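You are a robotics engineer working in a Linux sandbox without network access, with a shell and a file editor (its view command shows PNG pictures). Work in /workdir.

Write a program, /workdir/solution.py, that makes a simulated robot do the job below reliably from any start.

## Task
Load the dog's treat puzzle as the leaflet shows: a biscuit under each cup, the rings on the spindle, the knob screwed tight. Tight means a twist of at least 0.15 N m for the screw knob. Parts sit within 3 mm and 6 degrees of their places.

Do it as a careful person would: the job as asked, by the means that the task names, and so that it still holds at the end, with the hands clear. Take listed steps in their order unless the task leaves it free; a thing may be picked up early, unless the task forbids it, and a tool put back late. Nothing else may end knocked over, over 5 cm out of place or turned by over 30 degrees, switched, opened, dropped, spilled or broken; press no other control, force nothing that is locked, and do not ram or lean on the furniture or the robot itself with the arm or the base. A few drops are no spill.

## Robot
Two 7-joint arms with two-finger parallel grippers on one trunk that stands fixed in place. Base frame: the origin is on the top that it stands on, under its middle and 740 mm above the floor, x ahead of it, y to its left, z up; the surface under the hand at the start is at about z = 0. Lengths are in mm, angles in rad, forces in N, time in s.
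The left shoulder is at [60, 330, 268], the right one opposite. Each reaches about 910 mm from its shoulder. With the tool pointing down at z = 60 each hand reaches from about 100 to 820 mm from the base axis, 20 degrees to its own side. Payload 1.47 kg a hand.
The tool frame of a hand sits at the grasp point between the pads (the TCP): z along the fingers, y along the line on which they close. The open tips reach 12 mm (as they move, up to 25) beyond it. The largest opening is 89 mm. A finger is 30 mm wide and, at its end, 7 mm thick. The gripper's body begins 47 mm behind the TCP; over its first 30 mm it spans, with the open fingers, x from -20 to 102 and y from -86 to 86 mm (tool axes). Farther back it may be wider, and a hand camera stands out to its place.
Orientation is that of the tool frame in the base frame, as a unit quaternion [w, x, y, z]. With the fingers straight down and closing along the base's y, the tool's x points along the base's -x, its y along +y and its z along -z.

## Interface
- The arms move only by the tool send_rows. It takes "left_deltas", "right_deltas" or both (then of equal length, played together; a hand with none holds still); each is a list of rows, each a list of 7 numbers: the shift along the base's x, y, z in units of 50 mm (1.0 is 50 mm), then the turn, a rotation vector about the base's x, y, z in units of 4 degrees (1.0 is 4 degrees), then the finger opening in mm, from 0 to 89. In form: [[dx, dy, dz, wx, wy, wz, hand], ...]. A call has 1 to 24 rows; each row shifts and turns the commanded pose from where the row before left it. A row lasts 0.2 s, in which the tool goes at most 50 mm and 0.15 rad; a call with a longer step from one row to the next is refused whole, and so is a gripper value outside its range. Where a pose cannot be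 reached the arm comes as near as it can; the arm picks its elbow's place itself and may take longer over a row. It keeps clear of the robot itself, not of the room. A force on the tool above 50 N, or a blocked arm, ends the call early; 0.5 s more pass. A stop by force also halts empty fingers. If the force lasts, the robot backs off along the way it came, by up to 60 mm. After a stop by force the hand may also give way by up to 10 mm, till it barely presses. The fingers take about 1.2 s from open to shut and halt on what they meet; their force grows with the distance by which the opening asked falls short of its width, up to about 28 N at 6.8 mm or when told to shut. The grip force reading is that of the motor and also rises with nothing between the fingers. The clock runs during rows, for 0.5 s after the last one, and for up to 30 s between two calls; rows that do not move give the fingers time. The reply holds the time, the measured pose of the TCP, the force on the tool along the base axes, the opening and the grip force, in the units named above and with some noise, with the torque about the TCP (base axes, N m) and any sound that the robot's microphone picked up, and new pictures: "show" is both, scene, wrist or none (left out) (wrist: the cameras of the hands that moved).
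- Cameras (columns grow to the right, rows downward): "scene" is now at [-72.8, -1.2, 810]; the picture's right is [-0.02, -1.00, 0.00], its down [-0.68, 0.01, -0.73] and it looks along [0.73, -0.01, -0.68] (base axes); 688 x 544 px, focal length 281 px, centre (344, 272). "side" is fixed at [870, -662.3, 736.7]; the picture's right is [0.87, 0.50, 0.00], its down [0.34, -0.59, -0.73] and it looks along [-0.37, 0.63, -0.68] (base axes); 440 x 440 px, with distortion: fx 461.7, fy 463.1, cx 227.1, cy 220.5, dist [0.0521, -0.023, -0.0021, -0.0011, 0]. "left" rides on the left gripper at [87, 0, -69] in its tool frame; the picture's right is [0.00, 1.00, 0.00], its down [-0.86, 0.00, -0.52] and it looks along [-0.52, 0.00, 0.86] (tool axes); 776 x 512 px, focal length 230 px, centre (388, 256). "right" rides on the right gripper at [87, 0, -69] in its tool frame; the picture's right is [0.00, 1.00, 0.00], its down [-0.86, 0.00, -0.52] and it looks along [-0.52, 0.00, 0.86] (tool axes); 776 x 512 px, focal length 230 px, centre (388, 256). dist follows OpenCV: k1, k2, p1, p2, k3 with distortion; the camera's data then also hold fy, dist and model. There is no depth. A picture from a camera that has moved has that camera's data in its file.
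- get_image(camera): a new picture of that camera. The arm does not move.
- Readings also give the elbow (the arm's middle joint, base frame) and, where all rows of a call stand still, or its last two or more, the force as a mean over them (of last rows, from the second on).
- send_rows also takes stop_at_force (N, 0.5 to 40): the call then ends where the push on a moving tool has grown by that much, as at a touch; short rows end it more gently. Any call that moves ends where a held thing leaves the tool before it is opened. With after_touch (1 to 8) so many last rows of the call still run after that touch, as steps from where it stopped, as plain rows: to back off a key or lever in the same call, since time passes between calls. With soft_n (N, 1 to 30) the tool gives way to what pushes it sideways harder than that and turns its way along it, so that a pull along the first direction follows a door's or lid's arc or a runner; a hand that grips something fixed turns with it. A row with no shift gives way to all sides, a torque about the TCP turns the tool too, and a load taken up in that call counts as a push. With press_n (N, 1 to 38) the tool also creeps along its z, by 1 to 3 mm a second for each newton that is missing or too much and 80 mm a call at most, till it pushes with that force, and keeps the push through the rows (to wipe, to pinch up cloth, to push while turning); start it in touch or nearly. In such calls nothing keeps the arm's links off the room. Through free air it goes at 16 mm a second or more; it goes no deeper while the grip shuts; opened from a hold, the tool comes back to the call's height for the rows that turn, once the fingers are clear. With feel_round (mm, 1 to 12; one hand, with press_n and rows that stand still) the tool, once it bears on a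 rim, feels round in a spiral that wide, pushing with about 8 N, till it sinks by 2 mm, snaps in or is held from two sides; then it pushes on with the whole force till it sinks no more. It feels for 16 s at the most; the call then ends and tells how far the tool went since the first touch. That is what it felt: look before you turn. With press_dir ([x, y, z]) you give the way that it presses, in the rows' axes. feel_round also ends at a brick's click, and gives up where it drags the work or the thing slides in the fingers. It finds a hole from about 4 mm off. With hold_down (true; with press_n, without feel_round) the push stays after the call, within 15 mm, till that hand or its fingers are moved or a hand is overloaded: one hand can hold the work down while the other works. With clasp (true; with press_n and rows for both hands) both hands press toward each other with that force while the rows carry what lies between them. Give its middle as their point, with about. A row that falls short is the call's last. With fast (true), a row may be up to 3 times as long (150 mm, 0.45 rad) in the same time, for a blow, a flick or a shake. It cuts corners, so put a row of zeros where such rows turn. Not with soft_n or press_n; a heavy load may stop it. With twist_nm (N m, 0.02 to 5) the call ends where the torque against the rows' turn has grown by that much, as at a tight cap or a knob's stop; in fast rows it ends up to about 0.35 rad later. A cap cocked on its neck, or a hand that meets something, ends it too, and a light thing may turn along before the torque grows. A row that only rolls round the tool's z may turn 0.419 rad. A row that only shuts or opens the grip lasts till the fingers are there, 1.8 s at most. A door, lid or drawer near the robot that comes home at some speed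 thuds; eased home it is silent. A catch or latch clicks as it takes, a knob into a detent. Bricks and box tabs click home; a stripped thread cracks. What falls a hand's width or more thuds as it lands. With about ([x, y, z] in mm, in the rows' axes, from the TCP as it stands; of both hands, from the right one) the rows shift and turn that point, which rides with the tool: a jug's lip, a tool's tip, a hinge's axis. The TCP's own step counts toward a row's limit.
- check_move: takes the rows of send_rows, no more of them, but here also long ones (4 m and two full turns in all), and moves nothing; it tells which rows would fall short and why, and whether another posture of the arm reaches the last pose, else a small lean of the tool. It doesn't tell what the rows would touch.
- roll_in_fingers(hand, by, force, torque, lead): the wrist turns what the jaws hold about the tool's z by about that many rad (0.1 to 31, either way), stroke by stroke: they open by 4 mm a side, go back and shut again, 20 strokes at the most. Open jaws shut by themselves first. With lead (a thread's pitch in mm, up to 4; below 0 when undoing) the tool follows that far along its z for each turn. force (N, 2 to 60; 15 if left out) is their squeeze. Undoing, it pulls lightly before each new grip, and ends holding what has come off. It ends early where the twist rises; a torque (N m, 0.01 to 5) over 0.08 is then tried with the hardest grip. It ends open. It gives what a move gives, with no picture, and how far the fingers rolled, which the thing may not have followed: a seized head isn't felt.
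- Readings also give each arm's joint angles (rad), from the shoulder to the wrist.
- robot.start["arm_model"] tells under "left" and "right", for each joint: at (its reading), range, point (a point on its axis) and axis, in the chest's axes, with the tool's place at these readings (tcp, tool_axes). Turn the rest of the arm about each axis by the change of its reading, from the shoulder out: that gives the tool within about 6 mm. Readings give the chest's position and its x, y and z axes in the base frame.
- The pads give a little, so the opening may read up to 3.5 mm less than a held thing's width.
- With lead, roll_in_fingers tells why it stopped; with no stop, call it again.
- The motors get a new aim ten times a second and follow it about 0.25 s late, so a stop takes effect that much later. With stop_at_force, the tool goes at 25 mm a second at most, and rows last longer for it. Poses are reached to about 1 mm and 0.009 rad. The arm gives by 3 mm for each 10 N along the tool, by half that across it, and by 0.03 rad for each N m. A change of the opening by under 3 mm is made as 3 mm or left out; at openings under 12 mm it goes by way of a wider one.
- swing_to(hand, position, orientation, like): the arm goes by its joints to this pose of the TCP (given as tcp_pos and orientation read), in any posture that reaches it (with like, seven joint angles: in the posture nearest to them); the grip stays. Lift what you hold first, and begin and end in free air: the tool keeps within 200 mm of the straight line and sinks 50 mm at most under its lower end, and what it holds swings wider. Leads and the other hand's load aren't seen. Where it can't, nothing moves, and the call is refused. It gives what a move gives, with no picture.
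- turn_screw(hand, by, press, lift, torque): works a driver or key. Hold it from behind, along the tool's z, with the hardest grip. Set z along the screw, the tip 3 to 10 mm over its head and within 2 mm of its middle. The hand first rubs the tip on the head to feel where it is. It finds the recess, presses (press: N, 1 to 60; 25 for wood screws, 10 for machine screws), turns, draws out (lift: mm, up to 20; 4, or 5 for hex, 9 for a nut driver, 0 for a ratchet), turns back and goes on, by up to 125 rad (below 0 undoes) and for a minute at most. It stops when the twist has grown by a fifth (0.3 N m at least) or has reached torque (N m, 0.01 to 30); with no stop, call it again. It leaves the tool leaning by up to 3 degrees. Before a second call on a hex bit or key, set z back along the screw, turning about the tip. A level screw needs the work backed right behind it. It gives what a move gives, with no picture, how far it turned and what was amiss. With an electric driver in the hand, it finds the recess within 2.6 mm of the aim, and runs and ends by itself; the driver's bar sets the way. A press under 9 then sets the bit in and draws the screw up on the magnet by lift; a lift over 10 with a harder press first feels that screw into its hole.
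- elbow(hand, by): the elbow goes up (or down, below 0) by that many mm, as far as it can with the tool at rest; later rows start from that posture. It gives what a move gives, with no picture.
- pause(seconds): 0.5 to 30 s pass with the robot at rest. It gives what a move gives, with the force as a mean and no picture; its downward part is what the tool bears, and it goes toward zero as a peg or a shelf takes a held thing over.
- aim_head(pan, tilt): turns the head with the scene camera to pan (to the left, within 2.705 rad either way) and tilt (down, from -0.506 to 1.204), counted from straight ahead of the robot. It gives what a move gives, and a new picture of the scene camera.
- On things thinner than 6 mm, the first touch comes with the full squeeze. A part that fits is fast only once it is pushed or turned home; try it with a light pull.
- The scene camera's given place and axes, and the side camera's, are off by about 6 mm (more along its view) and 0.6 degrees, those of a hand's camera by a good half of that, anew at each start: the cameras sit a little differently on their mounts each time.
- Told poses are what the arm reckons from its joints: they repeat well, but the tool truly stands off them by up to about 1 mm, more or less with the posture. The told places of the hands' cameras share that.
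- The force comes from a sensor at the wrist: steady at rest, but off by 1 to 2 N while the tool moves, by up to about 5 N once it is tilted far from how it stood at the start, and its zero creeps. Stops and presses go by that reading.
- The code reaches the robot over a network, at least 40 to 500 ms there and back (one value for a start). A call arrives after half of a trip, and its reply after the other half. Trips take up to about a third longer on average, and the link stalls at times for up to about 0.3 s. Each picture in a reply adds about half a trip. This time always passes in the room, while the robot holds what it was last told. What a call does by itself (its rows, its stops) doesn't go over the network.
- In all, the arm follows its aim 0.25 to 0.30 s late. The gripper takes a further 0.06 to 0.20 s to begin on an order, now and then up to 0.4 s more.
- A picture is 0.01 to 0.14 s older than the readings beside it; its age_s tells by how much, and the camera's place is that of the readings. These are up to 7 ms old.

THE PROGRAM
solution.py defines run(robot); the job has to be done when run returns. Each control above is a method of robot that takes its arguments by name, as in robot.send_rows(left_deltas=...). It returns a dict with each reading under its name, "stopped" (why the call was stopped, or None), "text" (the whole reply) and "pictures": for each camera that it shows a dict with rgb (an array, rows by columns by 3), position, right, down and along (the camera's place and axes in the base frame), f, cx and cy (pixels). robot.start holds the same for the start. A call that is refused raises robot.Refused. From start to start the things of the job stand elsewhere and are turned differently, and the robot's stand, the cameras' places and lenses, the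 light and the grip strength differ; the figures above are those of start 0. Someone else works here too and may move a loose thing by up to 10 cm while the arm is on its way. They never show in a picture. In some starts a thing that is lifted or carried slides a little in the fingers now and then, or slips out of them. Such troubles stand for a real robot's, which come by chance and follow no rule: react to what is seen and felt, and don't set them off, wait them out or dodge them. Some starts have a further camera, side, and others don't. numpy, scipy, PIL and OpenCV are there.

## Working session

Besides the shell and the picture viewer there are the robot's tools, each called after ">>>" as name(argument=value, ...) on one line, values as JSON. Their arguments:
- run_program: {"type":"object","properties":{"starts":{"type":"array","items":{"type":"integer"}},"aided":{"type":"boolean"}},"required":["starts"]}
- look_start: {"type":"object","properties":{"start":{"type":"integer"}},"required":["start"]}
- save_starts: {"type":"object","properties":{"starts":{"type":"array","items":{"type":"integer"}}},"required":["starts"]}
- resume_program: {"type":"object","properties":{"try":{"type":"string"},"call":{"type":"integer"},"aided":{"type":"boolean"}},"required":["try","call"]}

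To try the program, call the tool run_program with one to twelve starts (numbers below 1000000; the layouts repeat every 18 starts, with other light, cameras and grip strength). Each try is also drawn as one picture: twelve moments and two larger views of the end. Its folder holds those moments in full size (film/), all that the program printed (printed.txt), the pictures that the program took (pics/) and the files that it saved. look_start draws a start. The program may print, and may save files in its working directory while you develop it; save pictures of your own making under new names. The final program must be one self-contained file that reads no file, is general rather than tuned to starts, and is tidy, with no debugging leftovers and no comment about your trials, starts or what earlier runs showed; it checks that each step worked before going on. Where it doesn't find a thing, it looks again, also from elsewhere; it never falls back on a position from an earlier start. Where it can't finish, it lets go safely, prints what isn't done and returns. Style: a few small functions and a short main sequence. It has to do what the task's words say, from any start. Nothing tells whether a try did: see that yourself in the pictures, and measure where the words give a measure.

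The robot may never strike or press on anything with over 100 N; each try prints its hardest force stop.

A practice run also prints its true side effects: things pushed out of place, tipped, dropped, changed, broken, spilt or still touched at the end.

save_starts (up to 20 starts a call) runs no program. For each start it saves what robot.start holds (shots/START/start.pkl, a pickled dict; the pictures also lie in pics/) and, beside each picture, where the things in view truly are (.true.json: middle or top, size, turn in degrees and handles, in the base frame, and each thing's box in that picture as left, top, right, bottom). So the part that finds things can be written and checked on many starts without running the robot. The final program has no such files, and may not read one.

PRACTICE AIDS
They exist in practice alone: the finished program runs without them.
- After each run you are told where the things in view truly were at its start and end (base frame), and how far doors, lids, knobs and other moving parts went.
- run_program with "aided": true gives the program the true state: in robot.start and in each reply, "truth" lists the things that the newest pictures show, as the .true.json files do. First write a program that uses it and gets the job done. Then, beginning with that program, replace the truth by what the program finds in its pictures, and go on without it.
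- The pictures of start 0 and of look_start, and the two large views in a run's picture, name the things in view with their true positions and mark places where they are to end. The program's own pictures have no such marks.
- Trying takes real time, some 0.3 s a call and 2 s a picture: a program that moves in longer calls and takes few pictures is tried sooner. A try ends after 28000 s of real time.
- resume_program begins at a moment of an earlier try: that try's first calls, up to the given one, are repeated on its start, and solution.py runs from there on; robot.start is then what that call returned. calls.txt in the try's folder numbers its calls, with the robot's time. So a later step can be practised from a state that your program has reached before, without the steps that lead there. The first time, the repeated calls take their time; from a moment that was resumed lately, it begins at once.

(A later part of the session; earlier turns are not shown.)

```bash
cd /workdir && wc -l src/*.py && cat src/a_vision.py
```

```text
  454 src/a_vision.py
  205 src/b_hand.py
  479 src/c_task.py
   30 src/z_dev.py
 1168 total
"""Loads the dog's treat puzzle in the order of its leaflet.

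Every part is found by fitting its shape to the pictures of the hand cameras,
set down under force control, and looked at again before the next step begins.
Poses are 4 x 4 matrices in the base frame; lengths are in mm, angles in rad.
"""
from collections import namedtuple
from dataclasses import dataclass
from functools import lru_cache

import cv2
import numpy as np
from numpy import pi, radians
from numpy.linalg import inv, norm
from scipy.optimize import least_squares
from scipy.spatial.transform import Rotation


class Trouble(Exception):
    """A step did not work."""


# ---------------------------------------------------------------- poses

def pose(shift=(0, 0, 0), turn=(0, 0, 0)):
    T = np.eye(4)
    T[:3, :3] = Rotation.from_rotvec(turn).as_matrix()
    T[:3, 3] = shift
    return T


def nudged(T, shift=(0, 0, 0), turn=(0, 0, 0)):
    """T, turned about its own origin and shifted, both in the base's axes."""
    moved = pose(turn=turn) @ T
    moved[:3, 3] = T[:3, 3] + shift
    return moved


def between(A, B):
    """The shift and the turn that nudge A to B."""
    turn = Rotation.from_matrix(B[:3, :3] @ A[:3, :3].T).as_rotvec()
    return B[:3, 3] - A[:3, 3], turn


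def apply(T, points):
    return np.asarray(points) @ T[:3, :3].T + T[:3, 3]


def tilt(T):
    return np.arccos(np.clip(T[2, 2], -1, 1))


def upright(T):
    """T, turned the shortest way till its z points up."""
    return nudged(T, turn=unit(np.cross(T[:3, 2], (0, 0, 1))) * tilt(T))


def unit(v):
    return v / (norm(v, axis=-1, keepdims=True) + 1e-9)


def wrap(angle, period=2 * pi):
    return (angle + period / 2) % period - period / 2


def grid(*axes):
    return np.stack(np.meshgrid(*axes), -1).reshape(-1, len(axes)).astype(float)


def span(half, step):
    return np.arange(-half, half + step / 2, step)


# ---------------------------------------------------------------- the puzzle

# An upright prism or cone, round if it has no sides. r0 and r1 are its inner
# radius at the foot and at the top; its bore widens upward by flare. A square
# one becomes an oblong by long, which is added to both its ends along x.
Solid = namedtuple("Solid", "colour z0 z1 r0 r1 bore flare sides phase x y long",
                   defaults=(0, 0, 0, 0, 0, 0, 0))
Seat = namedtuple("Seat", "sides phase x y")
# width: between the jaws; hold: the height of the finger tips on the part.
Kind = namedtuple("Kind", "shape height width hold")

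BOARD_TOP, SPINDLE_FOOT, SPINDLE_TOP = 20.6, 26.5, 91.1
SEATS = {"red": Seat(0, 0, -98, 42), "yellow": Seat(4, 0, 98, 42),
         "green": Seat(6, pi / 6, -98, -42), "blue": Seat(5, -pi / 2, 98, -42)}


def seat_shape(colour):
    seat = SEATS[colour]
    return (Solid(colour, BOARD_TOP, BOARD_TOP + 8, 24.25, 24.25, 20.2, 1.7, *seat),
            Solid(colour, BOARD_TOP, BOARD_TOP + 5, 14.6, 14.6, 11.6, 1.0, 0, 0, seat.x, seat.y))


def cup_shape(colour):
    return (Solid(colour, 0, 27.9, 19.4, 19.4, 0, 0, *SEATS[colour][:2]),
            Solid(colour, 27.9, 47.9, 7.3, 8.8))


KINDS = {
    "board": Kind(sum(map(seat_shape, SEATS), ()) + (
        Solid(None, BOARD_TOP, SPINDLE_FOOT, 17.8, 17.8),
        Solid(None, SPINDLE_FOOT, SPINDLE_TOP, 6, 6)), SPINDLE_TOP, 0, 0),
    "parts tray": Kind((Solid(None, 13, 13.5, 84.6, 84.6, 82, sides=4, long=55),), 14, 0, 0),
    "treat tray": Kind((Solid(None, 13, 13.5, 84.6, 84.6, 82, sides=4, long=35),), 14, 0, 0),
    "marrow biscuit": Kind((Solid("tan", 0.8, 18.8, 10, 10), Solid(None, 18.8, 19.6, 9, 8.6),
                            Solid("brown", 19.6, 19.8, 5.4, 5.4)), 20, 20, 10.5),
    "ring biscuit": Kind((Solid("brown", 0.2, 11.5, 21, 21, 8.6),), 12, 42, 2),
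    "chew ring": Kind((Solid("purple", 0, 11.9, 24.55, 24.55, 6.6),), 12, 50, 2),
    "screw knob": Kind((Solid("orange", 0, 17.2, 17.6, 17.8),
                        Solid("orange", 17.2, 23.9, 16, 15)), 28, 36, 3),
    **{f"{colour} cup": Kind(cup_shape(colour), 48, 20, 31) for colour in SEATS},
}

# The range of hue, in degrees, and the least saturation of each colour.
COLOURS = {"red": (-14, 12, 0.4), "brown": (12, 29, 0.33), "orange": (14, 37, 0.5),
           "tan": (12, 41, 0.27), "yellow": (35, 62, 0.58), "green": (95, 148, 0.36),
           "blue": (205, 236, 0.38), "purple": (244, 290, 0.27)}


@dataclass(eq=False)
class Thing:
    kind: str
    T: np.ndarray

    @property
    def shape(self):
        return KINDS[self.kind].shape

    @property
    def middle(self):
        return apply(self.T, (0, 0, KINDS[self.kind].height / 2))

    def turned(self, turn):
        """The pose after a turn about the middle."""
        return pose(self.middle, turn) @ pose(-self.middle) @ self.T


def contains(solid, points, margin=0.1):
    x, y = points[..., 0] - solid.x, points[..., 1] - solid.y
    r = np.hypot(x, y)
    if solid.sides:
        r *= np.cos(wrap(np.arctan2(y, x) - solid.phase, 2 * pi / solid.sides))
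    z = points[..., 2]
    up = (z - solid.z0) / (solid.z1 - solid.z0)
    inner = solid.bore + solid.flare * up + margin if solid.bore else -1
    return ((z > solid.z0 + margin) & (z < solid.z1 - margin)
            & (r > inner) & (r < solid.r0 + (solid.r1 - solid.r0) * up - margin))


def level(angles):
    return np.stack([np.cos(angles), np.sin(angles), np.zeros_like(angles)], -1)


def rim(solid, radius, z, pitch):
    """Points along one level edge of a solid, and the edge's direction there."""
    if solid.sides:
        half = pi / solid.sides
        count = max(1, int(2 * radius * np.tan(half) / pitch))
        angles = solid.phase + np.repeat(np.arange(solid.sides), count) * 2 * half
        along = np.tile(np.linspace(-1, 1, count + 2)[1:-1], solid.sides) * np.tan(half)
    else:
        angles = np.linspace(0, 2 * pi, max(6, int(2 * pi * radius / pitch)), endpoint=False)
        along = 0 * angles
    ways = level(angles + pi / 2)
    points = (level(angles) + along[:, None] * ways) * (radius + solid.long, radius, 0)
    return points + (solid.x, solid.y, z), ways


@lru_cache(None)
def rims(shape):
    found = []
    for s in shape:
        circles = [(s.r0, s.z0), (s.r1, s.z1), (s.bore, s.z0), (s.bore + s.flare, s.z1)]
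        found += [rim(s, r, z, 6 if s.long else 2) for r, z in circles if r]
    return found


def flanks(solid, eye):
    """Points along a solid's upright edges, or along its outline as seen from eye."""
    axis = np.array([solid.x, solid.y, 0])
    if solid.sides:
        half = pi / solid.sides
        outs = level(solid.phase + (2 * np.arange(solid.sides) + 1) * half) / np.cos(half)
    else:
        x, y, z = eye - axis
        radius = solid.r0 + (solid.r1 - solid.r0) * (z - solid.z0) / (solid.z1 - solid.z0)
        spread = np.arccos(np.clip(radius / (np.hypot(x, y) + 1e-9), -1, 1))
        outs = level(np.arctan2(y, x) + np.array([spread, -spread]))
    up = np.linspace(0, 1, int((solid.z1 - solid.z0) / 2) + 2)[1:-1, None]
    for out in outs:
        foot = axis + solid.r0 * out + (0, 0, solid.z0)
        rise = (solid.r1 - solid.r0) * out + (0, 0, solid.z1 - solid.z0)
        yield foot + up * rise, np.ones_like(up) * unit(rise)


def edges(shape, eye):
    found = rims(shape) + [edge for solid in shape for edge in flanks(solid, eye)]
    return np.vstack([p for p, _ in found]), np.vstack([w for _, w in found])


@lru_cache(None)
def flesh(shape):
    """Points well inside the shape, by the colour that they show."""
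    points = {}
    for s in shape:
        if s.colour:
            radius = (s.r0 + s.bore + s.flare / 2) / 2 if s.bore else 0.6 * s.r0
            ups = (0.2, 0.8) if s.z1 - s.z0 > 15 else (0.6,)
            for up in ups:
                points.setdefault(s.colour, []).append(
                    rim(s, radius, s.z0 + up * (s.z1 - s.z0), 14)[0])
    return {colour: np.vstack(p) for colour, p in points.items()}


# ---------------------------------------------------------------- the gripper

MOUNT = pose((86.6, 0, -68.6), (0, -0.5436, 0)) @ pose(turn=(0, 0, pi / 2))


def tip(opening):
    """How far the finger tips reach beyond the TCP: they swing on 55 mm links."""
    return np.sqrt(55 ** 2 - (opening / 2 - 9) ** 2) - 30


def finger_boxes(opening):
    """Low and high corners, in the tool frame, of boxes round the fingers."""
    end, y = tip(opening), opening / 2
    boxes = [((-19, -y - 30, -60), (19, y + 30, end - 37))]
    for thick, back in ((7, 0), (14, 14)):
        boxes += [((-15, y, end - 37), (15, y + thick, end - back)),
                  ((-15, -y - thick, end - 37), (15, -y, end - back))]
    return np.array(boxes, float)


# ---------------------------------------------------------------- seeing

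SURE = 0.42             # the likeness from which a thing counts as seen


def lookup(image, pixels):
    """The image's values at an array of pixels; zero outside of it."""
    flat = pixels.reshape(-1, 2).astype(np.float32)
    rows = np.resize(flat, (len(flat) // 4096 + 1, min(4096, len(flat) + 1), 2))
    values = cv2.remap(image, rows, None, cv2.INTER_LINEAR)
    channels = image.shape[2:]
    return values.reshape(-1, *channels)[:len(flat)].reshape(*pixels.shape[:-1], *channels)


def colour_maps(rgb):
    hsv = cv2.cvtColor(cv2.GaussianBlur(rgb.astype(np.float32) / 255, (0, 0), 1), cv2.COLOR_RGB2HSV)
    maps = {}
    for colour, (low, high, least) in COLOURS.items():
        off = np.abs(wrap(hsv[..., 0] - (low + high) / 2, 360)) - (high - low) / 2
        match = np.clip(0.5 - off / 4, 0, 1) * np.clip(0.5 + (hsv[..., 1] - least) / 0.12, 0, 1)
        maps[colour] = cv2.GaussianBlur(match.astype(np.float32), (0, 0), 1)
    return maps


def gradients(rgb):
    """Colour slopes in linear light, where blur does not move an edge."""
    light = cv2.GaussianBlur((rgb.astype(np.float32) / 255) ** 2.2, (0, 0), 0.6)
    around = cv2.GaussianBlur(light.mean(2), (0, 0), 6)[..., None] + 0.01
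    gain = 0.2 / around ** 0.6
    return cv2.Scharr(light, -1, 1, 0) * gain, cv2.Scharr(light, -1, 0, 1) * gain


class View:
    """A picture of a hand camera, ready for matching shapes."""

    def __init__(self, picture, opening, camera_error):
        self.told = pose(picture["position"])
        axes = np.array([picture["right"], picture["down"], picture["along"]]).T
        self.told[:3, :3] = Rotation.from_matrix(axes).as_matrix()
        self.camera = self.told @ camera_error
        self.tool = self.told @ inv(MOUNT)
        self.opening = opening
        self.f = picture["f"]
        self.centre = np.array([picture["cx"], picture["cy"]]) - 0.5
        self.colours = colour_maps(picture["rgb"])
        self.grey = picture["rgb"].mean(2).astype(np.float32) + 1
        self.gx, self.gy = gradients(picture["rgb"])
        self.ridges = [self.ridge_map(k * pi / 8) for k in range(8)]

    def ridge_map(self, angle):
        """Where there is an edge across this direction, give or take a pixel."""
        along, across = (self.gx * np.float32(np.cos(a)) + self.gy * np.float32(np.sin(a))
                         for a in (angle, angle + pi / 2))
        strength = np.clip(norm(along, axis=2) - 0.7 * norm(across, axis=2), 0, 1)
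        return cv2.GaussianBlur(cv2.dilate(strength, np.ones((3, 3))), (0, 0), 1)

    def project(self, points, camera=None):
        seen = apply(inv(self.camera if camera is None else camera), points)
        return self.f * seen[..., :2] / np.maximum(seen[..., 2:], 1) + self.centre

    def sees(self, points, things=()):
        """Which points lie in the picture, hidden by neither the hand nor the things."""
        eye = self.camera[:3, 3]
        pixels = self.project(points)
        clear = ((pixels > 4) & (pixels < self.centre * (2, 1.58) - 4)).all(1)
        start, end = apply(inv(self.tool), eye), apply(inv(self.tool), points)
        for low, high in finger_boxes(self.opening):
            a, b = ((corner - start) / (end - start + 1e-9) for corner in (low - 0.8, high + 0.8))
            clear &= np.minimum(a, b).max(1) > np.minimum(np.maximum(a, b).min(1), 1)
        for thing in things:
            local = apply(inv(thing.T), points)
            rays = unit(apply(inv(thing.T), eye) - local)
            for s in thing.shape:
                size = np.hypot(1.25 * max(s.r0, s.r1), (s.z1 - s.z0) / 2)
                gap = (s.x, s.y, (s.z0 + s.z1) / 2) - local
                ahead = (gap * rays).sum(1)
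                near = np.flatnonzero(clear & (norm(gap - ahead[:, None] * rays, axis=1) < size))
                steps = np.maximum(ahead[near, None] - size, 0.5) + np.arange(0, 2 * size, 0.9)
                marched = local[near, None] + steps[..., None] * rays[near, None]
                clear[near[contains(s, marched).any(1)]] = False
        return clear

    def outline(self, thing, others=()):
        """The thing's visible edge points, and the edges' normals in the picture."""
        points, ways = edges(thing.shape, apply(inv(thing.T), self.camera[:3, 3]))
        ahead, points = apply(thing.T, points + 0.1 * ways), apply(thing.T, points)
        shown = self.sees(points, [thing, *others])
        ways = unit(self.project(ahead[shown]) - self.project(points[shown]))
        return points[shown], ways[:, ::-1] * (-1, 1)

    def nearest_edges(self, pixels, normals, reach):
        """How far along each normal the picture's edge lies, and its strength."""
        steps = span(reach + 0.5, 0.5)
        slope = 0
        for aside in (-1, 0, 1):
            line = pixels + aside * normals[:, ::-1] * (1, -1)
            line = line[:, None] + steps[:, None] * normals[:, None]
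            slope = slope + (lookup(self.gx, line) * normals[:, None, :1]
                             + lookup(self.gy, line) * normals[:, None, 1:]) / 3
        slope = norm(slope, axis=2)
        before, here, after = slope[:, :-2], slope[:, 1:-1], slope[:, 2:]
        peaks = ((here >= before) & (here > after)) * here * np.exp(-(steps[1:-1] / reach) ** 2)
        best = np.arange(len(pixels)), peaks.argmax(1)
        bend = np.minimum(before[best] - 2 * here[best] + after[best], -1e-6)
        offsets = steps[1:-1][best[1]] + np.clip((before[best] - after[best]) / bend / 4, -0.5, 0.5)
        return offsets, np.minimum(here[best], 1) * (peaks[best] > 0)

    def colour_match(self, thing, shifts, others=None):
        """The share of the thing that shows its colour, for each shift of it."""
        shares = []
        for colour, points in flesh(thing.shape).items():
            points = apply(thing.T, points)
            if others is not None:
                points = points[self.sees(points, others)]
            if len(points):
                shares.append(lookup(self.colours[colour], self.project(points + shifts[:, None])).mean(1))
        if not shares:
            return np.zeros(len(shifts))
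        return np.mean(shares, 0) if thing.kind == "board" else np.min(shares, 0)

    def edge_match(self, thing, shifts, others=()):
        """The share of the thing's edges that the picture shows, for each shift of it."""
        points, normals = self.outline(thing, others)
        bins = np.round(np.arctan2(normals[:, 1], normals[:, 0]) * 8 / pi).astype(int) % 8
        pixels = self.project(points + shifts[:, None])
        total = sum(lookup(self.ridges[k], pixels[:, bins == k]).sum(1) for k in range(8))
        return total / (len(points) + 10)

    def likeness(self, thing, others=()):
        """From 0 to 1: how well the picture bears out the thing at its exact pose."""
        points, normals = self.outline(thing, others)
        offsets, strength = self.nearest_edges(self.project(points), normals, 2)
        sharp = (np.minimum(2 * strength, 1) * np.exp(-(offsets / 1.2) ** 2)).sum() / (len(points) + 10)
        return sharp * min(1, self.colour_match(thing, np.zeros((1, 3)), others)[0] / 0.7)


def fit(views, thing, slack, others=(), axes=np.eye(3), reaches=(4, 3, 3, 2, 2, 2, 1.5, 1.5, 1.5)):
    """The thing, moved so that its edges lie on those of the pictures.

    slack is how far it may well be from its pose: three shifts and three turns
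    in degrees, along the given axes.
    """
    basis = np.kron(np.eye(2), axes)
    prior = basis @ np.diag(1 / np.r_[slack[:3], radians(slack[3:])] ** 2) @ basis.T
    fitted = Thing(thing.kind, thing.T)
    for reach in reaches:
        normal, pull = prior.copy(), prior @ np.concatenate(between(fitted.T, thing.T))
        for view in views:
            points, normals = view.outline(fitted, others)
            pixels = view.project(points)
            offsets, strength = view.nearest_edges(pixels, normals, reach)
            slopes = np.stack([((view.project(points + 0.01 * e) - pixels) * normals).sum(1) * 100
                               for e in np.eye(3)], 1)
            slopes = np.hstack([slopes, np.cross(points - fitted.T[:3, 3], slopes)])
            weights = (strength / (1 + (offsets / (0.45 * reach)) ** 2)) ** 2
            normal += slopes.T @ (slopes * weights[:, None])
            pull += slopes.T @ (offsets * weights)
        change = 1.3 * np.linalg.solve(normal, pull)
        fitted.T = nudged(fitted.T, change[:3], change[3:])
    return fitted


def candidates(views, kind, poses, shifts, others=(), count=1):
    """The best matches of a kind among all these poses, each under all these shifts."""
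    colours = [np.min([view.colour_match(Thing(kind, T), shifts) for view in views], 0) for T in poses]
    least = max(0.1, 0.6 * np.max(colours))
    scored = []
    for T, colour in zip(poses, colours):
        likely = np.flatnonzero(colour > least)
        patches = np.round(shifts[likely] / 50)
        for patch in np.unique(patches, axis=0):
            among = likely[(patches == patch).all(1)]
            middle = shifts[among].mean(0)
            score = colour[among] * sum(view.edge_match(
                Thing(kind, nudged(T, middle)), shifts[among] - middle, others) for view in views)
            scored.append((score.max(), Thing(kind, nudged(T, shifts[among[score.argmax()]]))))
    best = []
    for _, thing in sorted(scored, key=lambda entry: -entry[0]):
        if len(best) < count and all(norm(thing.middle - b.middle) > 18 for b in best):
            best.append(thing)
    return best


def search_board(view, around):
    """The board's pose in one picture, with no trust in the camera's place, or None."""
    turns = [pose((*around[:2], 0), (0, 0, yaw)) for yaw in np.arange(0, 2 * pi, radians(4))]
    for rough in candidates([view], "board", turns, grid(span(200, 5), span(200, 5), [0])):
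        turns = [nudged(rough.T, turn=(0, 0, yaw)) for yaw in radians(span(3, 1))]
        for board in candidates([view], "board", turns, grid(span(4, 1), span(4, 1), span(10, 2))):
            board = fit([view], board, (10, 10, 10, 1, 1, 3))
            return board if view.likeness(board) > SURE else None


def match_rim(view, tray, turn, shift, steps):
    """The tray, moved within these bounds onto the bright line of its rim, and how well it fits."""
    wall = tray.shape[0]
    crest = rim(wall, (wall.r0 + wall.bore) / 2, wall.z1, 10)[0]
    lines = cv2.GaussianBlur(view.grey, (0, 0), 0.7) / cv2.GaussianBlur(view.grey, (0, 0), 2) - 1
    lines = cv2.dilate(np.clip(lines / 0.08, 0, 1), np.ones((1 + 2 * int(shift / steps / 2),) * 2))
    poses = [nudged(tray.T, turn=(0, 0, yaw)) for yaw in radians(span(turn, min(2, turn / 6)))]
    shifts = grid(span(shift, shift / steps), span(shift, shift / steps), [0])
    scores = np.array([lookup(lines, view.project(apply(T, crest) + shifts[:, None])).mean(1)
                       - 0.02 * norm(shifts, axis=1) / shift for T in poses])
    best = np.unravel_index(scores.argmax(), scores.shape)
    return Thing(tray.kind, nudged(poses[best[0]], shifts[best[1]])), scores[best]


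def track_tray(view, tray):
    """The tray with its pose made exact, if the picture shows enough of it."""
    moved, score = match_rim(view, tray, 3, 7, 10)
    log('   tray', view.n, tray.kind, moved.T[:3, 3], np.degrees(between(tray.T, moved.T)[1][2]), score)  #DEV
    return moved if score > 0.4 else tray


def search_tray(view, kind, around):
    """The tray that lies near a point, or None."""
    tray, score = match_rim(view, Thing(kind, pose(around)), 90, 120, 30)
    return track_tray(view, tray) if score > 0.5 else None
```

```bash
cd /workdir && cat src/b_hand.py src/z_dev.py build.py
```

```text
# ---------------------------------------------------------------- the hands

DOWN = pose(turn=(0, pi, 0))
CLEAR = 120             # what is higher than this passes over everything on the top
NEAREST = 370           # a searching hand keeps this far out, away from the leaflet
LIGHT_GRIP = 5.5        # N, for biscuits


def tool_pose(position, yaw, pitch=0):
    """Fingers down; at yaw 0 the camera is on the robot's side, and pitch leans them its way."""
    return pose(position, (0, 0, yaw)) @ DOWN @ pose(turn=(0, pitch, 0))


class Hand:
    def __init__(self, robot, side):
        self.robot, self.side = robot, side
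        self.sign = 1 if side == "left" else -1
        self.shoulder = np.array([60, 330 * self.sign, 268])
        self.camera_error = np.eye(4)
        self.opening = 89
        self.held = None        # the held part, with its pose in the tool frame
        self.source = None      # the pose that it was taken from
        self.offset = 0         # from the told TCP to the one that the camera's place implies
        self.read(robot.start)
        told = View(robot.start["pictures"][side], self.opening, self.camera_error).tool
        self.offset, self.tool = told[:3, 3] - self.tool[:3, 3], told

    def read(self, reply):
        w, x, y, z = reply[f"{self.side}_orientation"]
        self.tool = pose(np.add(reply[f"{self.side}_tcp_pos"], self.offset),
                         Rotation.from_quat((x, y, z, w)).as_rotvec())
        self.width = reply[f"{self.side}_width"]
        self.squeeze = reply[f"{self.side}_grasp_force"]
        self.twist = reply[f"{self.side}_moment"][2]
        self.reply = reply
        return reply

    def send(self, steps, **options):
        """Plays (shift, turn) steps; tells whether they were stopped."""
        rows = [np.r_[np.divide(shift, 50), np.degrees(turn) / 4, self.opening].tolist()
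                for shift, turn in steps]
        for first in range(0, len(rows), 24):
            deltas = {f"{self.side}_deltas": rows[first:first + 24]}
            self.read(self.robot.send_rows(**deltas, **options))
            if self.held and not self.grips():
                raise Trouble(f"the {self.held.kind} has slipped out")
            if self.reply["stopped"]:
                log('   stop', self.reply['stopped'][:90], self.tool[:3, 3], self.reply[self.side + '_contact_force'])  #DEV
                return True
        return False

    def rest(self, rows=1, **options):
        self.send([(np.zeros(3), np.zeros(3))] * rows, **options)

    def look(self):
        self.rest(show="wrist")
        view = View(self.reply["pictures"][self.side], self.width, self.camera_error)
        self.tool = view.tool
        view.n = dev_record(self)  #DEV
        return view

    def set_opening(self, opening):
        self.opening = float(np.clip(opening, 0, 89))
        self.rest()

    def yaw(self, tool):
        """The tool's yaw, counted within the range of this hand's wrist."""
        middle = self.outward(tool[:3, 3])
        return middle + wrap(np.arctan2(-tool[0, 1], tool[1, 1]) - middle)

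    def outward(self, point):
        """The yaw that puts the camera on the side away from the shoulder."""
        x, y = point[:2] - self.shoulder[:2]
        return self.sign * np.clip(pi + self.sign * np.arctan2(y, x), radians(110), radians(200))

    def reaches(self, tool):
        """Whether the arm gets there with a bent elbow and the wrist well within its range."""
        axis = tool[:3, 2]
        flange = tool[:3, 3] - 247 * axis
        inward = self.shoulder - flange
        wrist = flange + 76 * unit(inward - (inward @ axis) * axis)
        return (200 < norm(wrist - self.shoulder) < 600 and self.sign * tool[1, 3] > -250
                and radians(55) < self.sign * self.yaw(tool) < radians(255))

    def steps(self, start, goal, stride):
        swing = self.yaw(goal) - self.yaw(start)
        shift, lean = between(start, nudged(goal, turn=(0, 0, -swing)))
        count = int(max(norm(shift) / stride, (abs(swing) + norm(lean)) / 0.14)) + 1
        way = [nudged(nudged(start, k * shift, k * lean), turn=(0, 0, k * swing))
               for k in np.linspace(0, 1, count + 1)]
        return [between(a, b) for a, b in zip(way, way[1:])]

    def move(self, *goals):
        way = zip((self.tool, *goals), goals)
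        if self.send([step for start, goal in way for step in self.steps(start, goal, 40)]):
            raise Trouble(f"the {self.side} arm was stopped: {self.reply['stopped']}")
        if norm(between(self.tool, goals[-1])[0]) > 8:
            raise Trouble(f"the {self.side} arm fell short")

    def feel(self, goal, stride=1.2):
        """Goes slowly to the goal or to a touch; tells how far short it stayed."""
        self.send(self.steps(self.tool, goal, stride), stop_at_force=3 if stride < 2 else 4)
        return norm(between(self.tool, goal)[0])

    def carried(self, tool=None):
        return Thing(self.held.kind, (self.tool if tool is None else tool) @ self.held.T)

    def raised(self, tool, clear=CLEAR):
        """The pose, lifted till the fingers and their load are above a height."""
        points = [apply(tool, [(x, 0, 25) for x in (-15, 15)])]
        if self.held:
            points += [apply(self.carried(tool).T, p) for p, _ in rims(self.held.shape)]
        return nudged(tool, (0, 0, max(0, clear - np.vstack(points)[:, 2].min())))

    def travel(self, goal, clear=CLEAR):
        """Up, and across to above the goal. A high elbow keeps the joints off their limits."""
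        self.move(self.raised(self.tool, clear), self.raised(goal, clear))
        if abs(self.reply[f"{self.side}_joint angles"][2]) > 0.7:
            self.read(self.robot.elbow(hand=self.side, by=200))

    def viewpoint(self, point, height):
        """The pose for looking down on a point, leaning only as much as the reach needs."""
        yaw = self.outward(np.asarray(point))
        for pitch in radians((0, 15, 30)):
            x, y, _ = point + (height * (1.3 * pitch - 0.8) + 120) * level(np.array(yaw))
            tool = tool_pose((max(x, NEAREST), y, height), yaw, pitch)
            if self.reaches(tool):
                break
        return tool

    def park(self):
        goal = tool_pose((430, 420 * self.sign, 230), self.sign * radians(160))
        if norm(between(self.tool, goal)[0]) > 5:
            self.travel(goal)

    def grip(self, kind):
        """Shuts firmly on a part, or on a biscuit with just a few newtons."""
        if "biscuit" not in kind:
            return self.set_opening(KINDS[kind].width - 10)
        asked = KINDS[kind].width - 2.7
        for _ in range(4):
            self.set_opening(asked)
            self.rest()
            log('   squeeze', asked, self.width, self.squeeze)  #DEV
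            if abs(self.squeeze - LIGHT_GRIP) < 2:
                return
            self.set_opening(asked + 7)
            asked += np.clip((self.squeeze - LIGHT_GRIP) / 2.4, -1.5, 1.5)

    def grips(self):
        return self.squeeze > 1.2 and abs(self.width - KINDS[self.held.kind].width) < 6

    def let_go(self, spare=12):
        """Opens a little and rises."""
        self.held = None
        self.set_opening(max(self.width, self.opening) + spare)
        self.move(self.raised(self.tool))


def reconcile(views, boards):
    """The camera's error and the board that best explain where each view shows the board."""
    landmarks = grid((-98, 98), (-42, 42), (BOARD_TOP, 60))
    seen = [view.project(apply(board.T, landmarks)) for view, board in zip(views, boards)]

    def unpack(x):
        return pose(x[:3], x[3:6]), pose((x[6], x[7], 0), (0, 0, x[8]))

    def misfit(x):
        error, T = unpack(x)
        return np.concatenate([x[:3] / 6, x[3:6] / 0.012] + [
            (view.project(apply(T, landmarks), view.told @ error) - pixels).ravel()
            for view, pixels in zip(views, seen)])

    T = boards[-1].T
    guess = np.r_[np.zeros(6), T[:2, 3], np.arctan2(T[1, 0], T[0, 0])]
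    solved = least_squares(misfit, guess, x_scale="jac", loss="soft_l1", f_scale=0.5)
    log('calibrated', solved.x[:3], np.degrees(solved.x[3:6]), 'board', solved.x[6:8], np.degrees(solved.x[8]), 'rms', solved.fun[6:].reshape(len(views), -1).std(1))  #DEV
    if np.abs(solved.fun[6:]).mean() > 1.5:
        raise Trouble("the views of the puzzle board disagree")
    error, T = unpack(solved.x)
    return error, Thing("board", T)


def calibrate(hand, around):
    """Finds the board, and from several views of it the camera's true place on the hand."""
    views, boards = [], []
    for yaw, height in ((70, 190), (130, 145), (190, 190), (240, 145)):
        hand.travel(tool_pose((*around[:2], height), hand.sign * radians(yaw)))
        view = hand.look()
        board = search_board(view, around)
        log('calib', view.n, board and (board.T[:3, 3], view.likeness(board)))  #DEV
        if board:
            around = board.T[:3, 3]
            views.append(view)
            boards.append(board)
    if len(views) < 3:
        raise Trouble("the puzzle board is not to be seen")
    for _ in range(3):
        hand.camera_error, board = reconcile(views, boards)
        for view in views:
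            view.camera = view.told @ hand.camera_error
        boards = [fit([view], board, (3, 3, 3, 0.5, 0.5, 1)) for view in views]
    return board


import pickle, os
np.set_printoptions(precision=2, suppress=True, linewidth=200)
_n = [0]
_truth = [[]]
def fmt(x):
    if isinstance(x, (tuple, list)): return '(' + ' '.join(fmt(y) for y in x) + ')'
    if isinstance(x, np.ndarray): return '[' + ' '.join(f'{y:.2f}' for y in x.ravel()) + ']'
    return f'{x:.2f}' if isinstance(x, (float, np.floating)) else str(x)
def log(*a):
    if __name__ == 'devlib': return print(*[fmt(x) for x in a], flush=True)
    with open('log.txt', 'a') as f: print(*[fmt(x) for x in a], file=f)
def dev_record(hand):
    _n[0] += 1
    _truth[0] = hand.reply.get('truth', [])
    r = dict(hand.reply); r['pictures'] = {k: {**p, 'rgb': cv2.imencode('.png', p['rgb'])[1]} for k, p in r['pictures'].items()}
    pickle.dump(dict(reply=r, side=hand.side, err=hand.camera_error, held=hand.held and (hand.held.kind, hand.held.T)), open(f'v{_n[0]:03d}.pkl', 'wb'))
    return f'v{_n[0]}'
def dev_truth(hand, kind):
    if 'truth' in hand.reply:
        for t in hand.robot.get_image(camera='scene')['truth']:
            if t['tilt'] > 3 or t['name'].replace(' puzzle', '') == kind: log('   TRUTH', t['name'], t['centre'], t['yaw'], t['tilt'])
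def dev_true(c, axes=np.eye(3)):
    ts = [t for t in _truth[0] if t['name'].replace(' puzzle', '') == c.kind]
    if not ts: return ''
    t = min(ts, key=lambda t: norm(np.array(t['centre']) - c.middle))
    return 'TRUE ' + fmt((np.array(t['centre']) - c.middle) @ axes) + f" tilt {t['tilt']}"
def dev_held(hand):
    return dev_true(hand.carried(), hand.tool[:3, :3])
import sys
mode=sys.argv[1] if len(sys.argv)>1 else 'dev'
src=lambda names:''.join(open(f'/workdir/src/{f}.py').read() for f in names)
import glob,os
parts=sorted(os.path.basename(p)[:-3] for p in glob.glob('/workdir/src/*.py') if 'dev' not in p)
dev=src(parts+['z_dev'])
final=''.join(l for l in src(parts).splitlines(True) if not l.rstrip().endswith('#DEV'))
compile(dev,'dev','exec'); compile(final,'final','exec')
open('/workdir/devlib.py','w').write(dev)
if mode!='lib': open('/workdir/solution.py','w').write(final if mode=='final' else dev)
```

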